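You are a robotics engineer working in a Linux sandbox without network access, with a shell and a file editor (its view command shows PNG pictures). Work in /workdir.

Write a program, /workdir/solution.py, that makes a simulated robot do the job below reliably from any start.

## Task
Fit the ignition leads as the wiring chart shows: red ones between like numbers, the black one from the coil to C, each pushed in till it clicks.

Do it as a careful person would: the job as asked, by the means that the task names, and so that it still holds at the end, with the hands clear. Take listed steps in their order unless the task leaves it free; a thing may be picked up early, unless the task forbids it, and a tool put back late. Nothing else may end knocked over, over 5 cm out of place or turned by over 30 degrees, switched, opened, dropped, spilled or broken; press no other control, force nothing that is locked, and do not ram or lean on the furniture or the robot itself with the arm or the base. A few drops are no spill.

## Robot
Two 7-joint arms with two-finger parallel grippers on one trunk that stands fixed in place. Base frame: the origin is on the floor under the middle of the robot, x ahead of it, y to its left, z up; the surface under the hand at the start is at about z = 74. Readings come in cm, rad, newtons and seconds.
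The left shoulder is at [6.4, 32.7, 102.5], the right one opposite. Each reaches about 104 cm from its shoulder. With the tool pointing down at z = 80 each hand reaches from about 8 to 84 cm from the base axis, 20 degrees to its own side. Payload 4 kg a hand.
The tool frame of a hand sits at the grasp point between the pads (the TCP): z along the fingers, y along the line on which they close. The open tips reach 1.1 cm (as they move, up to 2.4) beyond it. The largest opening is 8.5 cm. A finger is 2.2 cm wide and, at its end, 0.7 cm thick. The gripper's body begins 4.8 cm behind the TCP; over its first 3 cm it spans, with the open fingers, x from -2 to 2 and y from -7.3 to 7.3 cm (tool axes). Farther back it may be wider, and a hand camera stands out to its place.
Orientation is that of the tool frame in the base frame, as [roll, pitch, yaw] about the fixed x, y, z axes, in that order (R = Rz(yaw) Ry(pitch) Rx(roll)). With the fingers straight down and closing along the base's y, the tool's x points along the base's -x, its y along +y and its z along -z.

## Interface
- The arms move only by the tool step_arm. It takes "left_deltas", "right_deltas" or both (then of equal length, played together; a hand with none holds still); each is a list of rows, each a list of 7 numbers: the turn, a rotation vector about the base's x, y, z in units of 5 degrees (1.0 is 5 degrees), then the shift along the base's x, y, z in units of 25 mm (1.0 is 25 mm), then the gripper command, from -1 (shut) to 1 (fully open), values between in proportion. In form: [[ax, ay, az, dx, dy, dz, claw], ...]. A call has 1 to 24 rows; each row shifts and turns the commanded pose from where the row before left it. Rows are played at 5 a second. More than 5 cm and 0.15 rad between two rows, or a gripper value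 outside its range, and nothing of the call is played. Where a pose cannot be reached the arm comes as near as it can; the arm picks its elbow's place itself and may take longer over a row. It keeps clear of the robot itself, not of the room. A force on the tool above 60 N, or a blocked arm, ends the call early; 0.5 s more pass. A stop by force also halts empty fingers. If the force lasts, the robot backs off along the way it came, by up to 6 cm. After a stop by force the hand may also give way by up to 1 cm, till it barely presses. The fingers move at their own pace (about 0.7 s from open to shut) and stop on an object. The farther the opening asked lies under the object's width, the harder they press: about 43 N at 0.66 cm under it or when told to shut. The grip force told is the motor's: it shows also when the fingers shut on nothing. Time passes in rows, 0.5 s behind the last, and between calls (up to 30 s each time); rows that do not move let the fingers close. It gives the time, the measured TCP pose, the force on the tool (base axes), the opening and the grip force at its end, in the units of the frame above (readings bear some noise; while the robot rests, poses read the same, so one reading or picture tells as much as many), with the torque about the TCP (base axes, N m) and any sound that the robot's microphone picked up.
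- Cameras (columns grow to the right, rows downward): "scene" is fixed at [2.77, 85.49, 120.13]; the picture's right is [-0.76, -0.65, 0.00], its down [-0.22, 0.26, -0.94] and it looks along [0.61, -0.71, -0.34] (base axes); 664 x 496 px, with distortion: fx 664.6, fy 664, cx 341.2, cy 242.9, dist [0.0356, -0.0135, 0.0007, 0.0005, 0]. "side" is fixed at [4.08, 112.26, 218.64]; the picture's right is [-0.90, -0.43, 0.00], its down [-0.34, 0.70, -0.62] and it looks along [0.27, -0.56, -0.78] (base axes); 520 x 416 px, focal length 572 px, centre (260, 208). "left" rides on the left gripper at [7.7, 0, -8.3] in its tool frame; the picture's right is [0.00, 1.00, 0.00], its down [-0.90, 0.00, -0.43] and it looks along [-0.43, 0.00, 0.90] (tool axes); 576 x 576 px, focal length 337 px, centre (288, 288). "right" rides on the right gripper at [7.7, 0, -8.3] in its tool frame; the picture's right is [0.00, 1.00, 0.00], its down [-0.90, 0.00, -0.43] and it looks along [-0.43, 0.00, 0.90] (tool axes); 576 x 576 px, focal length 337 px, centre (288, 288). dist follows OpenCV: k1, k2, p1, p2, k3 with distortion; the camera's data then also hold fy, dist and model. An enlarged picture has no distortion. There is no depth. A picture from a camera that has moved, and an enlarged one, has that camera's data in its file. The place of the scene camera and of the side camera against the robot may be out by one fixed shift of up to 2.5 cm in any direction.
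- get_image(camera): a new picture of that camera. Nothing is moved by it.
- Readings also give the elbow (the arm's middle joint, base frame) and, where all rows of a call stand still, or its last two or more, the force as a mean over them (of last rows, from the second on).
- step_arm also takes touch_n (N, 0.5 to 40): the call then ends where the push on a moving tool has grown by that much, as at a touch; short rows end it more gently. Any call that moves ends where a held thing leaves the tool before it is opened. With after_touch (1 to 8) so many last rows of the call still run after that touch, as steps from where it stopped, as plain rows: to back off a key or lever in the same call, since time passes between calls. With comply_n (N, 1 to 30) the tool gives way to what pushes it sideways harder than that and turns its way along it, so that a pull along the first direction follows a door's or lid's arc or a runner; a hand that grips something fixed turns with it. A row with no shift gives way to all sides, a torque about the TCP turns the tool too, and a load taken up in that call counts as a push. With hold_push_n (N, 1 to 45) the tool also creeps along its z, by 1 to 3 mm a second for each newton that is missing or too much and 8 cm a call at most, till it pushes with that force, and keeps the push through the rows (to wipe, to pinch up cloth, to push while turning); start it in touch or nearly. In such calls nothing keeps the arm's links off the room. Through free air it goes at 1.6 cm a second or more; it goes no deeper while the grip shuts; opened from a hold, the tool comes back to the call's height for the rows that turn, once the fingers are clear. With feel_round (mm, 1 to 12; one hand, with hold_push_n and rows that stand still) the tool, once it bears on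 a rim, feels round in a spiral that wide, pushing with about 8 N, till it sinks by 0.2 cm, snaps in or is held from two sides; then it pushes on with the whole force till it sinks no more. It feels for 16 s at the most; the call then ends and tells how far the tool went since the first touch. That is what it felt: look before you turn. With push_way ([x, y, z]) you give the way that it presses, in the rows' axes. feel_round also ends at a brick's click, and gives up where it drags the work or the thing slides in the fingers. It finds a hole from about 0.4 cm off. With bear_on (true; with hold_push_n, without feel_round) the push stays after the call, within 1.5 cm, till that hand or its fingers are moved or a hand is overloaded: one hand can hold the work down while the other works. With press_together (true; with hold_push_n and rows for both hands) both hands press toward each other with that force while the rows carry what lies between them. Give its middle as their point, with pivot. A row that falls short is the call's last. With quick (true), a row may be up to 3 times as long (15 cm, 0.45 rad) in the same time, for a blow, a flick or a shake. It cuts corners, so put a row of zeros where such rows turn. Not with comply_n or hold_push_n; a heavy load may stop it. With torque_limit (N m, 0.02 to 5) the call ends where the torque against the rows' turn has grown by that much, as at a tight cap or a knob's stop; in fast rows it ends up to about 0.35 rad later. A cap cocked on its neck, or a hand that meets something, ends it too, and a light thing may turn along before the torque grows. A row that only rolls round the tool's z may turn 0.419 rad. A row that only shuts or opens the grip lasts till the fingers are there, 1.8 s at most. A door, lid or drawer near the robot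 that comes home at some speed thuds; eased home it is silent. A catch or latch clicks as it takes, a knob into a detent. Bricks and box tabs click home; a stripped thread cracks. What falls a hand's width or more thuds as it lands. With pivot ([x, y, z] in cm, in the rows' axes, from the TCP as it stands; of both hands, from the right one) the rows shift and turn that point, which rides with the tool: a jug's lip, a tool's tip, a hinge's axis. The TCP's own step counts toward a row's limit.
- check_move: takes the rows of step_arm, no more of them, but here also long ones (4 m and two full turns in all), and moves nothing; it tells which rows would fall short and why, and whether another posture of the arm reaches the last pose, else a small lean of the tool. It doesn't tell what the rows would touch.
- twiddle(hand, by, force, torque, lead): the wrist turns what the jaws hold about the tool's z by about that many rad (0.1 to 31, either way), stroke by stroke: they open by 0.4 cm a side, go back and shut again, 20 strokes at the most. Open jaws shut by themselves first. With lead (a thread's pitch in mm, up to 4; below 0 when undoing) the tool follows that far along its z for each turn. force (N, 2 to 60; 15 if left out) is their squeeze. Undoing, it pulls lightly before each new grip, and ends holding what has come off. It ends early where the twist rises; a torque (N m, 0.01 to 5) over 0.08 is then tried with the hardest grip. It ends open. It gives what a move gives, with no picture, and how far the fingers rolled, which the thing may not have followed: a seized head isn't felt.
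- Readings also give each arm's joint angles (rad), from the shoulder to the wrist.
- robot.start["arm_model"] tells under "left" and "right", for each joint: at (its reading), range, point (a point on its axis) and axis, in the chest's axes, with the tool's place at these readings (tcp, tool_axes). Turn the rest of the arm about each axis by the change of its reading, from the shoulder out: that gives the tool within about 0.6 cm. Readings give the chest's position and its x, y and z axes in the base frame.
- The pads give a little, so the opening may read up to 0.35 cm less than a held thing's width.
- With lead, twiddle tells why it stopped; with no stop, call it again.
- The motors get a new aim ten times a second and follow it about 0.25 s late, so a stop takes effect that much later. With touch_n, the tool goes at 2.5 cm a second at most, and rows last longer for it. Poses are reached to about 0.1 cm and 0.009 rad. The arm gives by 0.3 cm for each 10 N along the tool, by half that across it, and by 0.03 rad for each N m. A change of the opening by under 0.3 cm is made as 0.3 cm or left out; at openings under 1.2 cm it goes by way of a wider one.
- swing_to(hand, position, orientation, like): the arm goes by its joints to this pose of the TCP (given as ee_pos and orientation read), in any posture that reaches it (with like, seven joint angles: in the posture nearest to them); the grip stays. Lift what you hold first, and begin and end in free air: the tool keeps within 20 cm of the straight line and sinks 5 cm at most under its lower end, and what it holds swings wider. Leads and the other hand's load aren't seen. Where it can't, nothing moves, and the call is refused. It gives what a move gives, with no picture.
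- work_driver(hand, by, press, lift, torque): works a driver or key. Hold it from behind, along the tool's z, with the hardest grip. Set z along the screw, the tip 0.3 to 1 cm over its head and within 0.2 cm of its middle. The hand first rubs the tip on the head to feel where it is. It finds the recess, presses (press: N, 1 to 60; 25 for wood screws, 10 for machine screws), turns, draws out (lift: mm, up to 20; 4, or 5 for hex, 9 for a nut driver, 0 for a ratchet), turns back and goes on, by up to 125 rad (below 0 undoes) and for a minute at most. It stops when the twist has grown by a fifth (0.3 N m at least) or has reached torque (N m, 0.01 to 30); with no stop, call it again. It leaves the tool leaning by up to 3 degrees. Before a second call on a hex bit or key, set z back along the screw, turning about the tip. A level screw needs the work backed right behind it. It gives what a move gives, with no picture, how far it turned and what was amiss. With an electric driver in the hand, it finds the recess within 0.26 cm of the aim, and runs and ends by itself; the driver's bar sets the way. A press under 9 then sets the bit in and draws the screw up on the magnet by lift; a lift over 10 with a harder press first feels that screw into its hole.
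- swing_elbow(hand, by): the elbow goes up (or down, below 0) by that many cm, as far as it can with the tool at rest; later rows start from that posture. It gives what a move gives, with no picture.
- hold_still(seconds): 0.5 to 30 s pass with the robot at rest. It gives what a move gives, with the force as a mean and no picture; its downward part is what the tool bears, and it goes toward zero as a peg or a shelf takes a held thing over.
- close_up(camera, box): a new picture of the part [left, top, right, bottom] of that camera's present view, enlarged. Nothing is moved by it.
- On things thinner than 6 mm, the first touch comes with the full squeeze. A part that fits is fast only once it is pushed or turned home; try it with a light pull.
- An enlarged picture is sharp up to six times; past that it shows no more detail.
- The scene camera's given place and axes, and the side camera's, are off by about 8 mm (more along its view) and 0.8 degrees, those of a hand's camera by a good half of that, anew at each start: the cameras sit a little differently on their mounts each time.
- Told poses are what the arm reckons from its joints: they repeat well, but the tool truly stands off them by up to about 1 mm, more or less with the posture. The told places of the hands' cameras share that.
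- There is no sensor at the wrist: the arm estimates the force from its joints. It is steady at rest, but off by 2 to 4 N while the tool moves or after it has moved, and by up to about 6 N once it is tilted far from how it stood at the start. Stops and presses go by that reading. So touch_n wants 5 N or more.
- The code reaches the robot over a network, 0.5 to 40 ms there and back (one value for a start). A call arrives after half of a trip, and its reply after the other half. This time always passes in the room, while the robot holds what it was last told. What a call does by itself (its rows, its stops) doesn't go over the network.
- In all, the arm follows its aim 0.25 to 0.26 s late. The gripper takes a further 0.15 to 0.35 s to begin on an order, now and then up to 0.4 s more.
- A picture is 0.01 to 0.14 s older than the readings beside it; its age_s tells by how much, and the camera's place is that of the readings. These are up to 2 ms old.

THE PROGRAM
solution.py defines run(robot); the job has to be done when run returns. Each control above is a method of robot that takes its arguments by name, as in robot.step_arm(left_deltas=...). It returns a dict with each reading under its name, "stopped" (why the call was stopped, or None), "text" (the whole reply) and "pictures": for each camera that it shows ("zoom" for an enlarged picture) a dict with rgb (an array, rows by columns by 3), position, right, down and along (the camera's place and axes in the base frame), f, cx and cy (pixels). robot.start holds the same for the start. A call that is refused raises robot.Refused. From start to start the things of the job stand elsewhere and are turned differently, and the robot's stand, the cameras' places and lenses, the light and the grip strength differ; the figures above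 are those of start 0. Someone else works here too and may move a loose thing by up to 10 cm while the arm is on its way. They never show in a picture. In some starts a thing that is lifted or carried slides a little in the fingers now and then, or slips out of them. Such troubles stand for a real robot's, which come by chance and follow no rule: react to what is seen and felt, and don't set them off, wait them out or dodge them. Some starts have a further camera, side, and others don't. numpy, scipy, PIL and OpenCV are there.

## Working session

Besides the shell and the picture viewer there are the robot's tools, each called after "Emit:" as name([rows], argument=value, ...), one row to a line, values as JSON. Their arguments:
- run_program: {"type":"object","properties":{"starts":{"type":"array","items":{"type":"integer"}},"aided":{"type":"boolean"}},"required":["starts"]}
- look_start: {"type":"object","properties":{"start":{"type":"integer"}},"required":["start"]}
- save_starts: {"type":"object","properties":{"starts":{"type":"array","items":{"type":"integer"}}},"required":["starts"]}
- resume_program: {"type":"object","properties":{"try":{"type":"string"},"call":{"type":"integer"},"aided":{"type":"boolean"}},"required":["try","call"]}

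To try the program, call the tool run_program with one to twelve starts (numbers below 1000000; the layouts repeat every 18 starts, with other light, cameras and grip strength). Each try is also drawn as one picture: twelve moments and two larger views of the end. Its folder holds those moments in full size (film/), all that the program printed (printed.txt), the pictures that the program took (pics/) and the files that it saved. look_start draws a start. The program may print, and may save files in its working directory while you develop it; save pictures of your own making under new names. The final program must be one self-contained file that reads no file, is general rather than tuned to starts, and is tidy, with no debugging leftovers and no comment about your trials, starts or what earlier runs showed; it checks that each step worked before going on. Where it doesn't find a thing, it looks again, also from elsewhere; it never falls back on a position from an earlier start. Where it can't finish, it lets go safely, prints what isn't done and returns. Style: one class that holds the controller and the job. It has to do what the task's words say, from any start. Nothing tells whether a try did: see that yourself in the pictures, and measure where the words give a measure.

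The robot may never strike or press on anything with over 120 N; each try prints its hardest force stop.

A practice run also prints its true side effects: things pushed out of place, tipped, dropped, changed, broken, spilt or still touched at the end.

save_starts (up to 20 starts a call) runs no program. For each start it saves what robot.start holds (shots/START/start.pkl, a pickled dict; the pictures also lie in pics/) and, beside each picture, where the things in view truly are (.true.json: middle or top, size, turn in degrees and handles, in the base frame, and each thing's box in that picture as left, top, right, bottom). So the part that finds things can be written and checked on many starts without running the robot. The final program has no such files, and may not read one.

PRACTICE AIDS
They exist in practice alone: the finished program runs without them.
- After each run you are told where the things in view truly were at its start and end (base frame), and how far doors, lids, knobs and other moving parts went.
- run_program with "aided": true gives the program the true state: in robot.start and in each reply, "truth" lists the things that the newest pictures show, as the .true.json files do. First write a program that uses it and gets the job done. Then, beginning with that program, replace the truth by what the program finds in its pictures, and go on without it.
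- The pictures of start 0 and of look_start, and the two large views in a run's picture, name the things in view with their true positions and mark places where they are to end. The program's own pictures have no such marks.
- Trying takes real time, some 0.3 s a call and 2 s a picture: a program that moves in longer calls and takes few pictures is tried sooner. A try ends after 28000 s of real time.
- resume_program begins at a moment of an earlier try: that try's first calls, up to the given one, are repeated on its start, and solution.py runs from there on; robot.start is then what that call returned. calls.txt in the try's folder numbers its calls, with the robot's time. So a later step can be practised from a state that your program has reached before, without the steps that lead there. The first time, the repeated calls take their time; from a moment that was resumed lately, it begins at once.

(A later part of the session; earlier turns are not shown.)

```bash
cd /workdir && ls && wc -l core.py
```

```text
ba.py
bv.py
core.py
core_012.py
core_014.py
core_020.py
core_024.py
core_026.py
core_027.py
core_031.py
devlib.py
e1.py
e2.py
e3.py
e4.py
e5.py
ed.py
exp1.py
hack1.py
hack2.py
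hack3.py
hack4.py
hack5.py
kin.py
la.py
lay.py
lg.sh
loops.pkl
marg.pkl
marg.py
marg2.py
mk.sh
mont.py
montage.py
montage2.py
my
off.py
pc.py
pics
pv.py
rec.sh
res.py
runs
seat.pkl
shots
solution.py
start0
sv.py
sw.py
t_3d.py
t_board.py
t_col.py
t_det.py
t_hand.py
t_hang.py
t_loop.py
t_over.py
t_pad.py
t_seat.py
t_shape.py
t_shots.py
t_show.py
t_tr.py
t_un.py
tail.py
tail0.py
tl.py
tri.py
vis.py
vis2.py
vis3.py
vis4.py
ws.py
1513 core.py
```

```bash
cd /workdir && sed -n 1,520p core.py
```

```text
"""Fits five ignition leads to an engine board, with two arms and their hand cameras.

Lengths are in cm, in the base frame. A hand's frame has x the way a held boot points and z up
along the fingers. The board's frame has its origin in the mouth of the distributor's leftmost
socket, x into the sockets and z up.
"""
from collections import namedtuple
from contextlib import suppress
from itertools import accumulate, combinations, permutations

import cv2
import numpy as np
from scipy.ndimage import gaussian_filter1d
from scipy.optimize import least_squares, linear_sum_assignment
from scipy.spatial.distance import cdist
from scipy.spatial.transform import Rotation

View = namedtuple("View", "rgb eye axes f centre")
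Shape = namedtuple("Shape", "body nose nose_radius hole_radius")
Boot = namedtuple("Boot", "shape colour at way")  # at: where the nose leaves the body
Cable = namedtuple("Cable", "cost path view")
Lead = namedtuple("Lead", "boots sockets path glow")  # sockets: known once one end is in
Socket = namedtuple("Socket", "part shape y")

HANDS = ("left", "right")
OTHER = {"left": "right", "right": "left"}
OUTWARD = {"left": 1, "right": -1}
SHOULDER = {"left": np.array([6.4, 32.7]), "right": np.array([6.4, -32.7])}
TOOL_TO_HAND = np.diag([-1.0, 1.0, -1.0])
WORK_POSTURE = [-0.5, 0.7, -1.1, 1.6, -2.54, -1.4, -0.84]
UP = np.array([0.0, 0.0, 1.0])

SHORT = Shape(3.0, 1.3, 0.4, 0.42)
LONG = Shape(4.6, 2.0, 0.6, 0.64)
BOOT_RADIUS = 0.85
CABLE_RADIUS = 0.33
BLACK, BRASS, RED, WOOD = range(4)
CABLE_LENGTH = {BLACK: 31.7, RED: 38.3}
WOOD_RGB = np.array([170, 130, 92], np.float32)

BENCH = 74.0
SOCKET_HEIGHT = 5.0
BOARD_RIGHT, BOARD_LEFT, BOARD_DEPTH = -43.6, 15.0, 13.0
COIL = Socket("coil", SHORT, 10.7)
DISTRIBUTOR = [Socket("distributor", SHORT, -3.0 * i) for i in range(5)]
HEAD = [Socket("head", LONG, -20.2 - 6.0 * i) for i in range(4)]
SOCKETS = [COIL] + DISTRIBUTOR + HEAD
LABELS = {"distributor": (1.6, 2.13, 1.86), "head": (0.7, 2.5, 1.94)}  # behind, above, size

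GRIP_BEHIND = {SHORT: 1.5, LONG: 1.9}  # the grasp point, from the boot's front shoulder
GRIP_ABOVE = 1.8  # and from its axis
HOVER = 1.8  # this far over a grasp, the fingers pass over a lying boot
FULL_OPENING = 8.5
PICK_OPENING = 2.7
LAY_OPENING = 4.2
RELEASE_OPENING = 2.05
HANDS_APART = 17.5
CARRY_HEIGHT = 7.0  # of the grasp point over the sockets
HARDEST_PUSH = 52.0


# ---------------------------------------------------------------- geometry

def norm(v):
    return np.linalg.norm(v, axis=-1)


def unit(v):
    return v / np.maximum(norm(v), 1e-9)[..., None]


def ramp(x, zero, one):
    return np.clip((x - zero) / (one - zero), 0, 1)


def soften(residual):
    """Residuals whose squares grow only slowly for outliers."""
    return np.sign(residual) * np.sqrt(np.log1p(residual ** 2))


def heading(yaw, pitch=0.0):
    yaw, pitch = np.broadcast_arrays(yaw, pitch)
    return np.stack([np.cos(yaw) * np.cos(pitch), np.sin(yaw) * np.cos(pitch), np.sin(pitch)], -1)


def yaw_of(way):
    return np.arctan2(way[1], way[0])


def frame_along(way):
    side = unit(np.cross(UP, way))
    return np.stack([way, side, np.cross(way, side)], -1)


def circle(count):
    return heading(np.arange(count) * 2 * np.pi / count)


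def grid(*axes):
    return np.stack(np.meshgrid(*axes, indexing="ij"), -1).reshape(-1, len(axes)).astype(float)


def tail_of(boot):
    return boot.at - boot.shape.body * boot.way


def tip_of(boot):
    return boot.at + boot.shape.nose * boot.way


def waist_of(boot):
    """Where the boot is held."""
    return boot.at - GRIP_BEHIND[boot.shape] * boot.way


def spine_of(boot):
    return np.linspace(tail_of(boot), tip_of(boot), 9)


def well_held(boot):
    """Whether a boot that sits like this in the hand's frame bears the hardest push."""
    return -0.4 < boot.way[2] < 0.17 and boot.at[0] < boot.shape.body - 0.6 \
        and boot.at[2] - boot.at[0] * boot.way[2] > -2.25


def placed(boot, points):
    return boot.at + points @ frame_along(boot.way).T


# ---------------------------------------------------------------- pictures

def project(view, points):
    local = (points - view.eye) @ view.axes
    return local[..., :2] / np.maximum(local[..., 2:], 1e-3) * view.f + view.centre


def on_level(view, pixels, z):
    """Where the rays through these pixels meet the level plane at height z."""
    rays = np.c_[(pixels - view.centre) / view.f, np.ones(len(pixels))] @ view.axes.T
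    return view.eye + rays * (z - view.eye[2]) / np.minimum(rays[:, 2:], -1e-3)


def sample(image, pixels, outside=0.0):
    """The image's values at an array of pixel positions."""
    flat = np.clip(pixels, -9, 9999).reshape(-1, 2).astype(np.float32)
    sheet = np.resize(flat, (len(flat) // 1024 + 1, 1024, 2))
    values = cv2.remap(image, sheet, None, cv2.INTER_LINEAR, borderValue=(outside,) * 4)
    channels = image.shape[2:]
    return values.reshape((-1,) + channels)[:len(flat)].reshape(pixels.shape[:-1] + channels)


def laid_flat(view, image, centre, across, down, half_size, step):
    """The image resampled on a square of the plane through centre."""
    ticks = np.arange(-round(half_size / step), round(half_size / step) + 1) * step
    points = centre + ticks[:, None, None] * down + ticks[None, :, None] * across
    return sample(image, project(view, points))


def remounted(view, error):
    """The view with its camera shifted and turned in its own axes."""
    return view._replace(eye=view.eye + view.axes @ error[:3],
                         axes=view.axes @ Rotation.from_rotvec(error[3:]).as_matrix())


def seen_from(view, origin, frame):
    return view._replace(eye=(view.eye - origin) @ frame, axes=frame.T @ view.axes)


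def edge_offsets(image, pixels, normals, reach):
    """The distance along each normal to the strongest step in colour, and that step's size."""
    ticks = np.arange(-reach - 3, reach + 3.01, 0.5)
    profiles = sample(image, pixels[:, None] + ticks[:, None] * normals[:, None], np.nan)
    slope = gaussian_filter1d(np.atleast_3d(profiles), 2, axis=1, order=1, mode="nearest")
    slope = np.nan_to_num(norm(slope))
    peak = np.argmax(slope[:, 6:-6] * (1 - 0.3 * (ticks[6:-6] / reach) ** 2), 1) + 6
    before, top, after = (slope[np.arange(len(peak)), peak + i] for i in (-1, 0, 1))
    fine = (before - after) / np.minimum(before - 2 * top + after, -1e-9)
    return ticks[peak] + 0.25 * np.clip(fine, -1, 1), top


def materials(view):
    """For black rubber, brass, red cable and wood, a map of how much each pixel looks like it."""
    r, g, b = cv2.split(cv2.GaussianBlur(view.rgb, (0, 0), 0.8) + 1)
    warmth = ramp((r - b) / (r + b), 0.09, 0.2)
    light = np.median(np.append(r[warmth == 1][::50], WOOD_RGB[0]))
    return ((1 - warmth) * ramp(r / light, 0.85, 0.65) * ramp(g / r, 1.3, 1.1),
            ramp((g - b) / (g + b), 0.22, 0.32),
            ramp((r - g) / (r + g), 0.22, 0.46),
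            warmth)


def mount_error(view):
    """A hand camera's error on its mount, from a view of the open pads in the tool's frame."""
    points, tangents = [], []
    for side in (-1, 1):
        for start, end, count in (([-1.1, 0, -2.35], [-1.1, 0, 0.5], 16), ([-0.6, 0, 1.1], [0.6, 0, 1.1], 10)):
            edge = (np.linspace(start, end, count) + [0, 4.265, 0]) * [1, side, 1]
            points.append(edge)
            tangents.append(np.gradient(project(view, edge), axis=0))
    points = np.concatenate(points)
    normals = unit(np.concatenate(tangents))[:, ::-1] * [1, -1]

    across = np.arange(-1.3, 1.31, 0.06)
    shifts = grid(across, across, np.arange(-1.8, 1.81, 0.15))
    pixels = project(view, points - (shifts @ view.axes.T)[:, None])
    shade = cv2.GaussianBlur(np.log(view.rgb[..., 0] + 40), (0, 0), 0.75)
    contrast = abs(sample(shade, pixels + 1.5 * normals) - sample(shade, pixels - 1.5 * normals))
    error = np.r_[shifts[np.argmax(np.minimum(contrast, 0.3).mean(1))], 0, 0, 0]

    for reach in (4, 2, 2):
        pixels = project(remounted(view, error), points)
        offsets, strength = edge_offsets(view.rgb, pixels, normals, reach)

        def residuals(guess):
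            moved = np.sum((project(remounted(view, guess), points) - pixels) * normals, 1)
            return np.r_[soften((moved - offsets) * ramp(strength, 0, 4) / 0.4), guess[3:] / 0.004]

        error = least_squares(residuals, error, x_scale=[1, 1, 1, 0.02, 0.02, 0.02]).x
    return error


# ---------------------------------------------------------------- the board

def green_points(view):
    """The points of the green board that this view shows."""
    r, g, b = cv2.split(cv2.GaussianBlur(view.rgb, (0, 0), 1))
    green = ((g > 1.3 * r + 5) & (g > 0.95 * b)).astype(np.uint8)
    rows, columns = np.nonzero(cv2.morphologyEx(green, cv2.MORPH_OPEN, np.ones((3, 3))))
    return on_level(view, np.c_[columns, rows], BENCH + 0.8)


def find_hole(view, near, side, radius, reach):
    """The middle of a dark round mouth within reach (across, up) of near, and how clear it is."""
    step = 0.025
    shade = np.log(view.rgb[..., 1:].mean(2) + 15)
    flat = cv2.GaussianBlur(laid_flat(view, shade, near, side, UP, max(reach) + radius + 0.3, step), (0, 0), 1)
    middle = len(flat) // 2
    ring = circle(24)[:, :2]
    centres = middle + grid(*(np.arange(-limit, limit, 0.04) for limit in reach))[:, None] / step
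    rise = (sample(flat, centres + ring * (radius + 0.06) / step)
            - sample(flat, centres + ring * (radius - 0.1) / step))
    scores = np.clip(rise, -0.5, 0.3).mean(1) / 0.3
    centre = centres[np.argmax(scores), 0]
    offsets, _ = edge_offsets(flat, centre + ring * radius / step, ring, 4)
    fine = least_squares(lambda x: ring @ x[:2] + x[2] - offsets, np.zeros(3), loss="soft_l1").x
    across, up = (centre + fine[:2] - middle) * step
    return near + across * side + up * UP, scores.max()


def label_of(view, hole, axes, part):
    """The label above a socket, upright, with a margin round it."""
    behind, above, size = LABELS[part]
    return laid_flat(view, view.rgb[..., 1], hole + axes @ [behind, 0, above], -axes[:, 1], -UP, 0.65 * size, size / 40)


def label_match(one, other):
    return cv2.matchTemplate(one, other[9:-9, 12:-12], cv2.TM_CCOEFF_NORMED).max()


# ---------------------------------------------------------------- boots

def likeness(view, maps, shape, at, way):
    """How well boots at these places match the picture (up to 1), and their cables' colours."""
    side = unit(np.cross(way, view.eye - at))

    def share(material, along, across):
        t, s = grid(along, across).T[..., None]
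        return sample(maps[material], project(view, at[:, None] + t * way[:, None] + s * side[:, None])).mean(1)

    barrel = np.linspace(0.6 - shape.body, -0.2, 5)
    behind = -shape.body - np.array([0.6, 1.0, 1.5])
    width = [-0.55, 0, 0.55]
    body = share(BLACK, barrel, width) + np.minimum(0.35, 0.8 * share(RED, barrel, width))
    spill = (share(BLACK, barrel, [-1.2, 1.2]) + share(BLACK, behind + 0.3, [-0.85, 0.85])
             + share(BLACK, [shape.nose - 0.5, shape.nose], [-0.9, 0.9])
             + share(BLACK, [shape.nose + 0.8], [-0.3, 0.3])) / 4
    red = share(RED, behind, [0])
    if shape == SHORT:
        nose, black = share(BRASS, [0.8, 1.1], [-0.15, 0.15]), share(BLACK, behind, [0])
    else:
        nose, black = share(BLACK, [0.7, 1.2, 1.7], [-0.3, 0.3]), 0
    score = (body * (1 - spill)) ** 2 * (0.25 + 0.75 * nose) * (0.15 + 0.85 * np.maximum(red, black))
    return score, np.where(red >= black, RED, BLACK)


def distinct(found):
    """Of scored boots that overlap, only the best; best first."""
    found = sorted(found, key=lambda item: -item[0])
    middles = np.array([(tail_of(boot) + tip_of(boot)) / 2 for _, boot in found])
    free = np.ones(len(found), bool)
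    kept = []
    for i, (score, boot) in enumerate(found):
        if free[i]:
            kept.append((score, boot))
            free &= cdist(middles, spine_of(boot)[1:-1]).min(1) > 1.4
    return kept


def spot_boots(view, level, allowed):
    """Scored boots that the view shows at about this height, at places that allowed accepts."""
    maps = materials(view)
    dark = (maps[BLACK] > 0.5).astype(np.uint8)
    rows, columns = np.nonzero(dark)
    points = on_level(view, np.c_[columns, rows], level)
    scale = (points - view.eye) @ view.axes[:, 2] / view.f
    solid = (maps[BLACK] + maps[RED] > 0.3).astype(np.uint8)
    thickness = cv2.distanceTransform(cv2.morphologyEx(solid, cv2.MORPH_CLOSE, np.ones((3, 3))), cv2.DIST_L2, 3)
    points = points[(thickness[rows, columns] * scale > 0.55) & allowed(points)]
    points = np.unique(np.round(points / 0.2), axis=0) * 0.2
    points[:, 2] = level
    points = points[sample(maps[WOOD], project(view, points[:, None] + 2.5 * circle(12))).mean(1) > 0.5]

    ways = np.tile(circle(48), (len(points), 1))
    points = np.repeat(points, 48, 0)
    found = []
    for shape in (SHORT, LONG):
        at = points + 0.4 * shape.body * ways
        scores, colours = likeness(view, maps, shape, at, ways)
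        found += [(scores[i], Boot(shape, colours[i], at[i], ways[i])) for i in np.nonzero(scores > 0.15)[0]]
    return distinct(found)


def outline(view, boot):
    """Points of the boot's outline in its own frame, and the outline's normals in the picture."""
    body, nose, nose_radius, _ = boot.shape
    ring = circle(48)[:, :2]
    spacing = 0.1 * view.f / norm(boot.at - view.eye)
    parts = []
    for sections in ([(-body, 0.5), (0.8 - body, BOOT_RADIUS), (0, BOOT_RADIUS)],
                     [(0, nose_radius), (nose - 0.12, nose_radius), (nose, nose_radius - 0.1)],
                     [(-body - 2, CABLE_RADIUS), (-body, CABLE_RADIUS)]):
        solid = np.concatenate([np.c_[np.full(len(ring), t), radius * ring] for t, radius in sections])
        pixels = project(view, placed(boot, solid)).astype(np.float32)
        hull = cv2.convexHull(pixels, returnPoints=False)[:, 0]
        hull = np.r_[hull, hull[0]]
        sides = np.diff(pixels[hull], axis=0)
        run_up = np.r_[0, np.cumsum(norm(sides))]
        ticks = np.arange(0, run_up[-1] - 0.1, spacing)
        points = np.stack([np.interp(ticks, run_up, values) for values in solid[hull].T], 1)
        normals = unit(sides[np.searchsorted(run_up, ticks, "right") - 1])[:, ::-1] * [1, -1]
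        parts.append((pixels[hull], points, normals))

    shown = []
    for own, points, _ in parts[:2]:
        shown += [all(cv2.pointPolygonTest(hull, tuple(pixel), True) < -1 for hull, _, _ in parts if hull is not own)
                  for pixel in project(view, placed(boot, points))]
    from_behind = (view.eye - tail_of(boot)) @ boot.way < 0
    shown += list((parts[2][1][:, 0] > -body - 0.3) & from_behind & (boot.colour == RED))
    return tuple(np.concatenate([part[i] for part in parts])[shown] for i in (1, 2))


def fit_boot(views, boot, slack, visible=None):
    """The boot moved till its outline lies on the views' edges, and the share of it that does.

    slack is how far its x, y, z, yaw and pitch are likely to be out.
    """
    first = np.r_[boot.at, yaw_of(boot.way), np.arcsin(boot.way[2])]
    shades = [np.log(view.rgb + 30) for view in views]

    def posed(pose):
        return boot._replace(at=pose[:3], way=heading(pose[3], pose[4]))

    def misses(pose):
        return np.concatenate([np.sum((project(view, placed(posed(pose), points)) - targets) * normals, 1) / scale
                               for view, points, normals, targets, scale in edges])

    pose = first
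    for reach in (0.3, 0.15, 0.07):
        edges, weights = [], []
        for view, shade in zip(views, shades):
            points, normals = outline(view, posed(pose))
            if visible:
                keep = visible(placed(posed(pose), points))
                points, normals = points[keep], normals[keep]
            scale = view.f / norm(boot.at - view.eye)
            pixels = project(view, placed(posed(pose), points))
            offsets, strength = edge_offsets(shade, pixels, normals, int(np.clip(reach * scale, 2, 10)))
            edges.append((view, points, normals, pixels + offsets[:, None] * normals, np.sqrt(scale / 60)))
            weights.append(ramp(strength, 0, 0.04))
        weights = np.concatenate(weights)
        pose = least_squares(lambda x: np.r_[soften(misses(x)) * weights / 2, (x - first) / slack], pose).x
    return posed(pose), np.mean(weights * (abs(misses(pose)) < 2))


# ---------------------------------------------------------------- cables

def cable_map(view, colour):
    """A map that is about 1 along the middle of cables of this colour."""
    material = materials(view)[colour]
    scale = view.f / (view.eye[2] - BENCH)
    if colour == BLACK:
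        ridge = cv2.GaussianBlur(material, (0, 0), 0.12 * scale)
        return ridge * ramp(cv2.blur(material, (int(4 * scale),) * 2), 1.6, 0.5)
    glow = cv2.GaussianBlur(material * (view.rgb[..., 0] - view.rgb[..., 1]), (0, 0), 0.06 * scale)
    return glow / np.maximum(cv2.dilate(glow, np.ones((int(2 * scale),) * 2)), 70)


def trace(view, boot, ends, slack):
    """The likeliest cables from boot to each of ends and, last, to a boot that is none of these.

    slack is how far a cable's length may seem to be out.
    """
    beam, turns = 900, np.radians(np.arange(-33, 34, 3.0))
    support, rubber, length = cable_map(view, boot.colour), materials(view)[BLACK], CABLE_LENGTH[boot.colour]
    tails = on_level(view, project(view, np.array([tail_of(each) for each in [boot] + ends])), BENCH + CABLE_RADIUS)
    paths = tails[0] + np.linspace(-0.4, 0.4, 5)[:, None, None] * frame_along(boot.way)[:, 1]
    yaw, bend, cost = np.full(5, yaw_of(-boot.way)), np.zeros(5), np.zeros(5)
    best = [Cable(99.0, None, view)] * len(tails)
    for step in range(1, int(length) + 8):
        yaw = yaw[:, None] + turns
        ahead = paths[:, -1, None] + heading(yaw)
        seen = sum(sample(support, project(view, ahead - back * heading(yaw)), 0.6) for back in (0, 0.5)) / 2
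        cost = (cost[:, None] + 3 * (1 - seen) ** 2 + 1.5 * turns ** 2 + 3 * (turns - bend[:, None]) ** 2).ravel()
        yaw, ahead = yaw.ravel(), ahead.reshape(-1, 3)
        order = np.argsort(cost)[:4 * beam]
        cells = np.round(np.c_[ahead[order, :2] / 0.2, yaw[order] / 0.09]) @ [1e6, 1e3, 1]
        keep = order[np.sort(np.unique(cells, return_index=True)[1])[:beam]]
        paths = np.concatenate([paths[keep // len(turns)], ahead[keep, None]], 1)
        yaw, bend, cost = yaw[keep], turns[keep % len(turns)], cost[keep]

        gaps = cdist(tails, paths[:, -1])
        endings = [2 * gap ** 2 + 12 * (1 - heading(yaw) @ end.way) for end, gap in zip(ends, gaps[1:])]
        endings.append(8 - 8 * sample(rubber, project(view, paths[:, -1] + heading(yaw))) + 12 * (gaps.min(0) < 2))
        for i, ending in enumerate(endings):
            total = cost + ending + ((step - length) / slack) ** 2
            if total.min() < best[i].cost:
                best[i] = Cable(total.min(), smooth(paths[np.argmin(total)]), view)
    return best


def follow(views, boot, ends, slack=2.5):
    """The best that trace finds in any of the views."""
    traced = [trace(view, boot, ends, slack) for view in views]
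    return [min(cables, key=lambda cable: cable.cost) for cables in zip(*traced)]


def in_space(views, cable, boots):
    """The path of the cable between two boots, at the heights on which the views agree."""
    pixels = project(cable.view, cable.path)
    levels = BENCH + CABLE_RADIUS + np.arange(0, 10, 0.2)
    points = np.stack([on_level(cable.view, pixels, level) for level in levels], 1)
    support = sum(sample(cable_map(view, boots[0].colour), project(view, points), 0.6)
                  for view in views if view is not cable.view)
    misfits = 1 - gaussian_filter1d(support, 2, axis=0)[2::5] + 0.02 * levels
    misfits[[0, -1]] += [(levels - boot.at[2]) ** 2 * (0.1 + (boot.at[2] > BENCH + 3)) for boot in boots]
    slopes = np.subtract.outer(levels, levels) ** 2
    costs = list(accumulate(misfits, lambda cost, misfit: misfit + (cost + slopes).min(1)))
    choices = [np.argmin(costs[-1])]
    for cost in costs[-2::-1]:
        choices.insert(0, np.argmin(cost + slopes[choices[0]]))
    heights = gaussian_filter1d(np.repeat(levels[choices], 5), 4, mode="nearest")
    return on_level(cable.view, pixels, heights[:, None])


def lead_along(views, cable, boots, sockets):
    colours = sample(cable.view.rgb, project(cable.view, cable.path))
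    return Lead(boots, sockets, in_space(views, cable, boots), colours[:, 0] - colours[:, 1])


def smooth(path):
    """The path with about five points to the cm."""
    ticks = np.linspace(0, len(path) - 1, 5 * len(path))
    dense = np.stack([np.interp(ticks, np.arange(len(path)), values) for values in path.T], 1)
    return gaussian_filter1d(dense, 2, axis=0, mode="nearest")


def points_of(lead):
    return np.concatenate([spine_of(lead.boots[0])[::-1], lead.path, spine_of(lead.boots[1])])


def strain(one, other):
    """How far two boots lie from where the ends of one resting lead would."""
    apart = (tail_of(one) - tail_of(other)) @ frame_along(unit(one.way + other.way + 1e-6))
    return 3 * np.log1p((norm(apart - [0, 11.2, 0]) / 1.5) ** 2 + (norm(one.way - other.way) / 0.2) ** 2)


def shading(lead, point):
    """The cable's least brightness near the point, against its usual one there.

    A cable is shaded where another crosses over it. Where that can't be seen, the result lies
    between the two cases.
    """
    distance = norm(lead.path - point)
    if lead.boots[0].colour != RED or distance.min() > 0.9:
        return 0.85
    return lead.glow[distance < 2.5].min() / max(np.percentile(lead.glow[distance < 4], 70), 1)


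def crossings(lead, other):
    """The points where two leads cross, each with how clearly the other lies on top (0 to 1)."""
    points = points_of(lead)
    gaps = cdist(points[:, :2], points_of(other)[:, :2]).min(1)
    while lead is not other and gaps.min() < 0.3:
        point = points[np.argmin(gaps)]
        yield point, ramp(shading(other, point) - shading(lead, point), -0.05, 0.2)
        gaps[norm(points - point) < 4] = np.inf


def lies_under(lead, other):
    return sum(under for _, under in crossings(lead, other))


def clearance(points, others):
    """The least distance between two sets of points, seen from above."""
    return cdist(points[:, :2], others[:, :2]).min(initial=99)


def nearness(centre, way, points, along, across):
    """1 if any of the points is over a box round the centre, falling to 0 at 1 cm outside it."""
    offsets = abs((points - centre) @ frame_along(heading(yaw_of(way)))[:, :2]) - [along, across]
    return ramp(offsets.max(1).min(initial=9), 1.0, 0)


def crowding(centre, way, cables, fixtures):
    """How much points of cables and of taller, fixed things are in the way of a grasp: 1 and 2 at most."""
    return nearness(centre, way, cables, 1.3, 1.9) + 2 * nearness(centre, way, fixtures, 1.2, 4.6)


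class LeadFitter:
    """The robot's controller and the job."""
```

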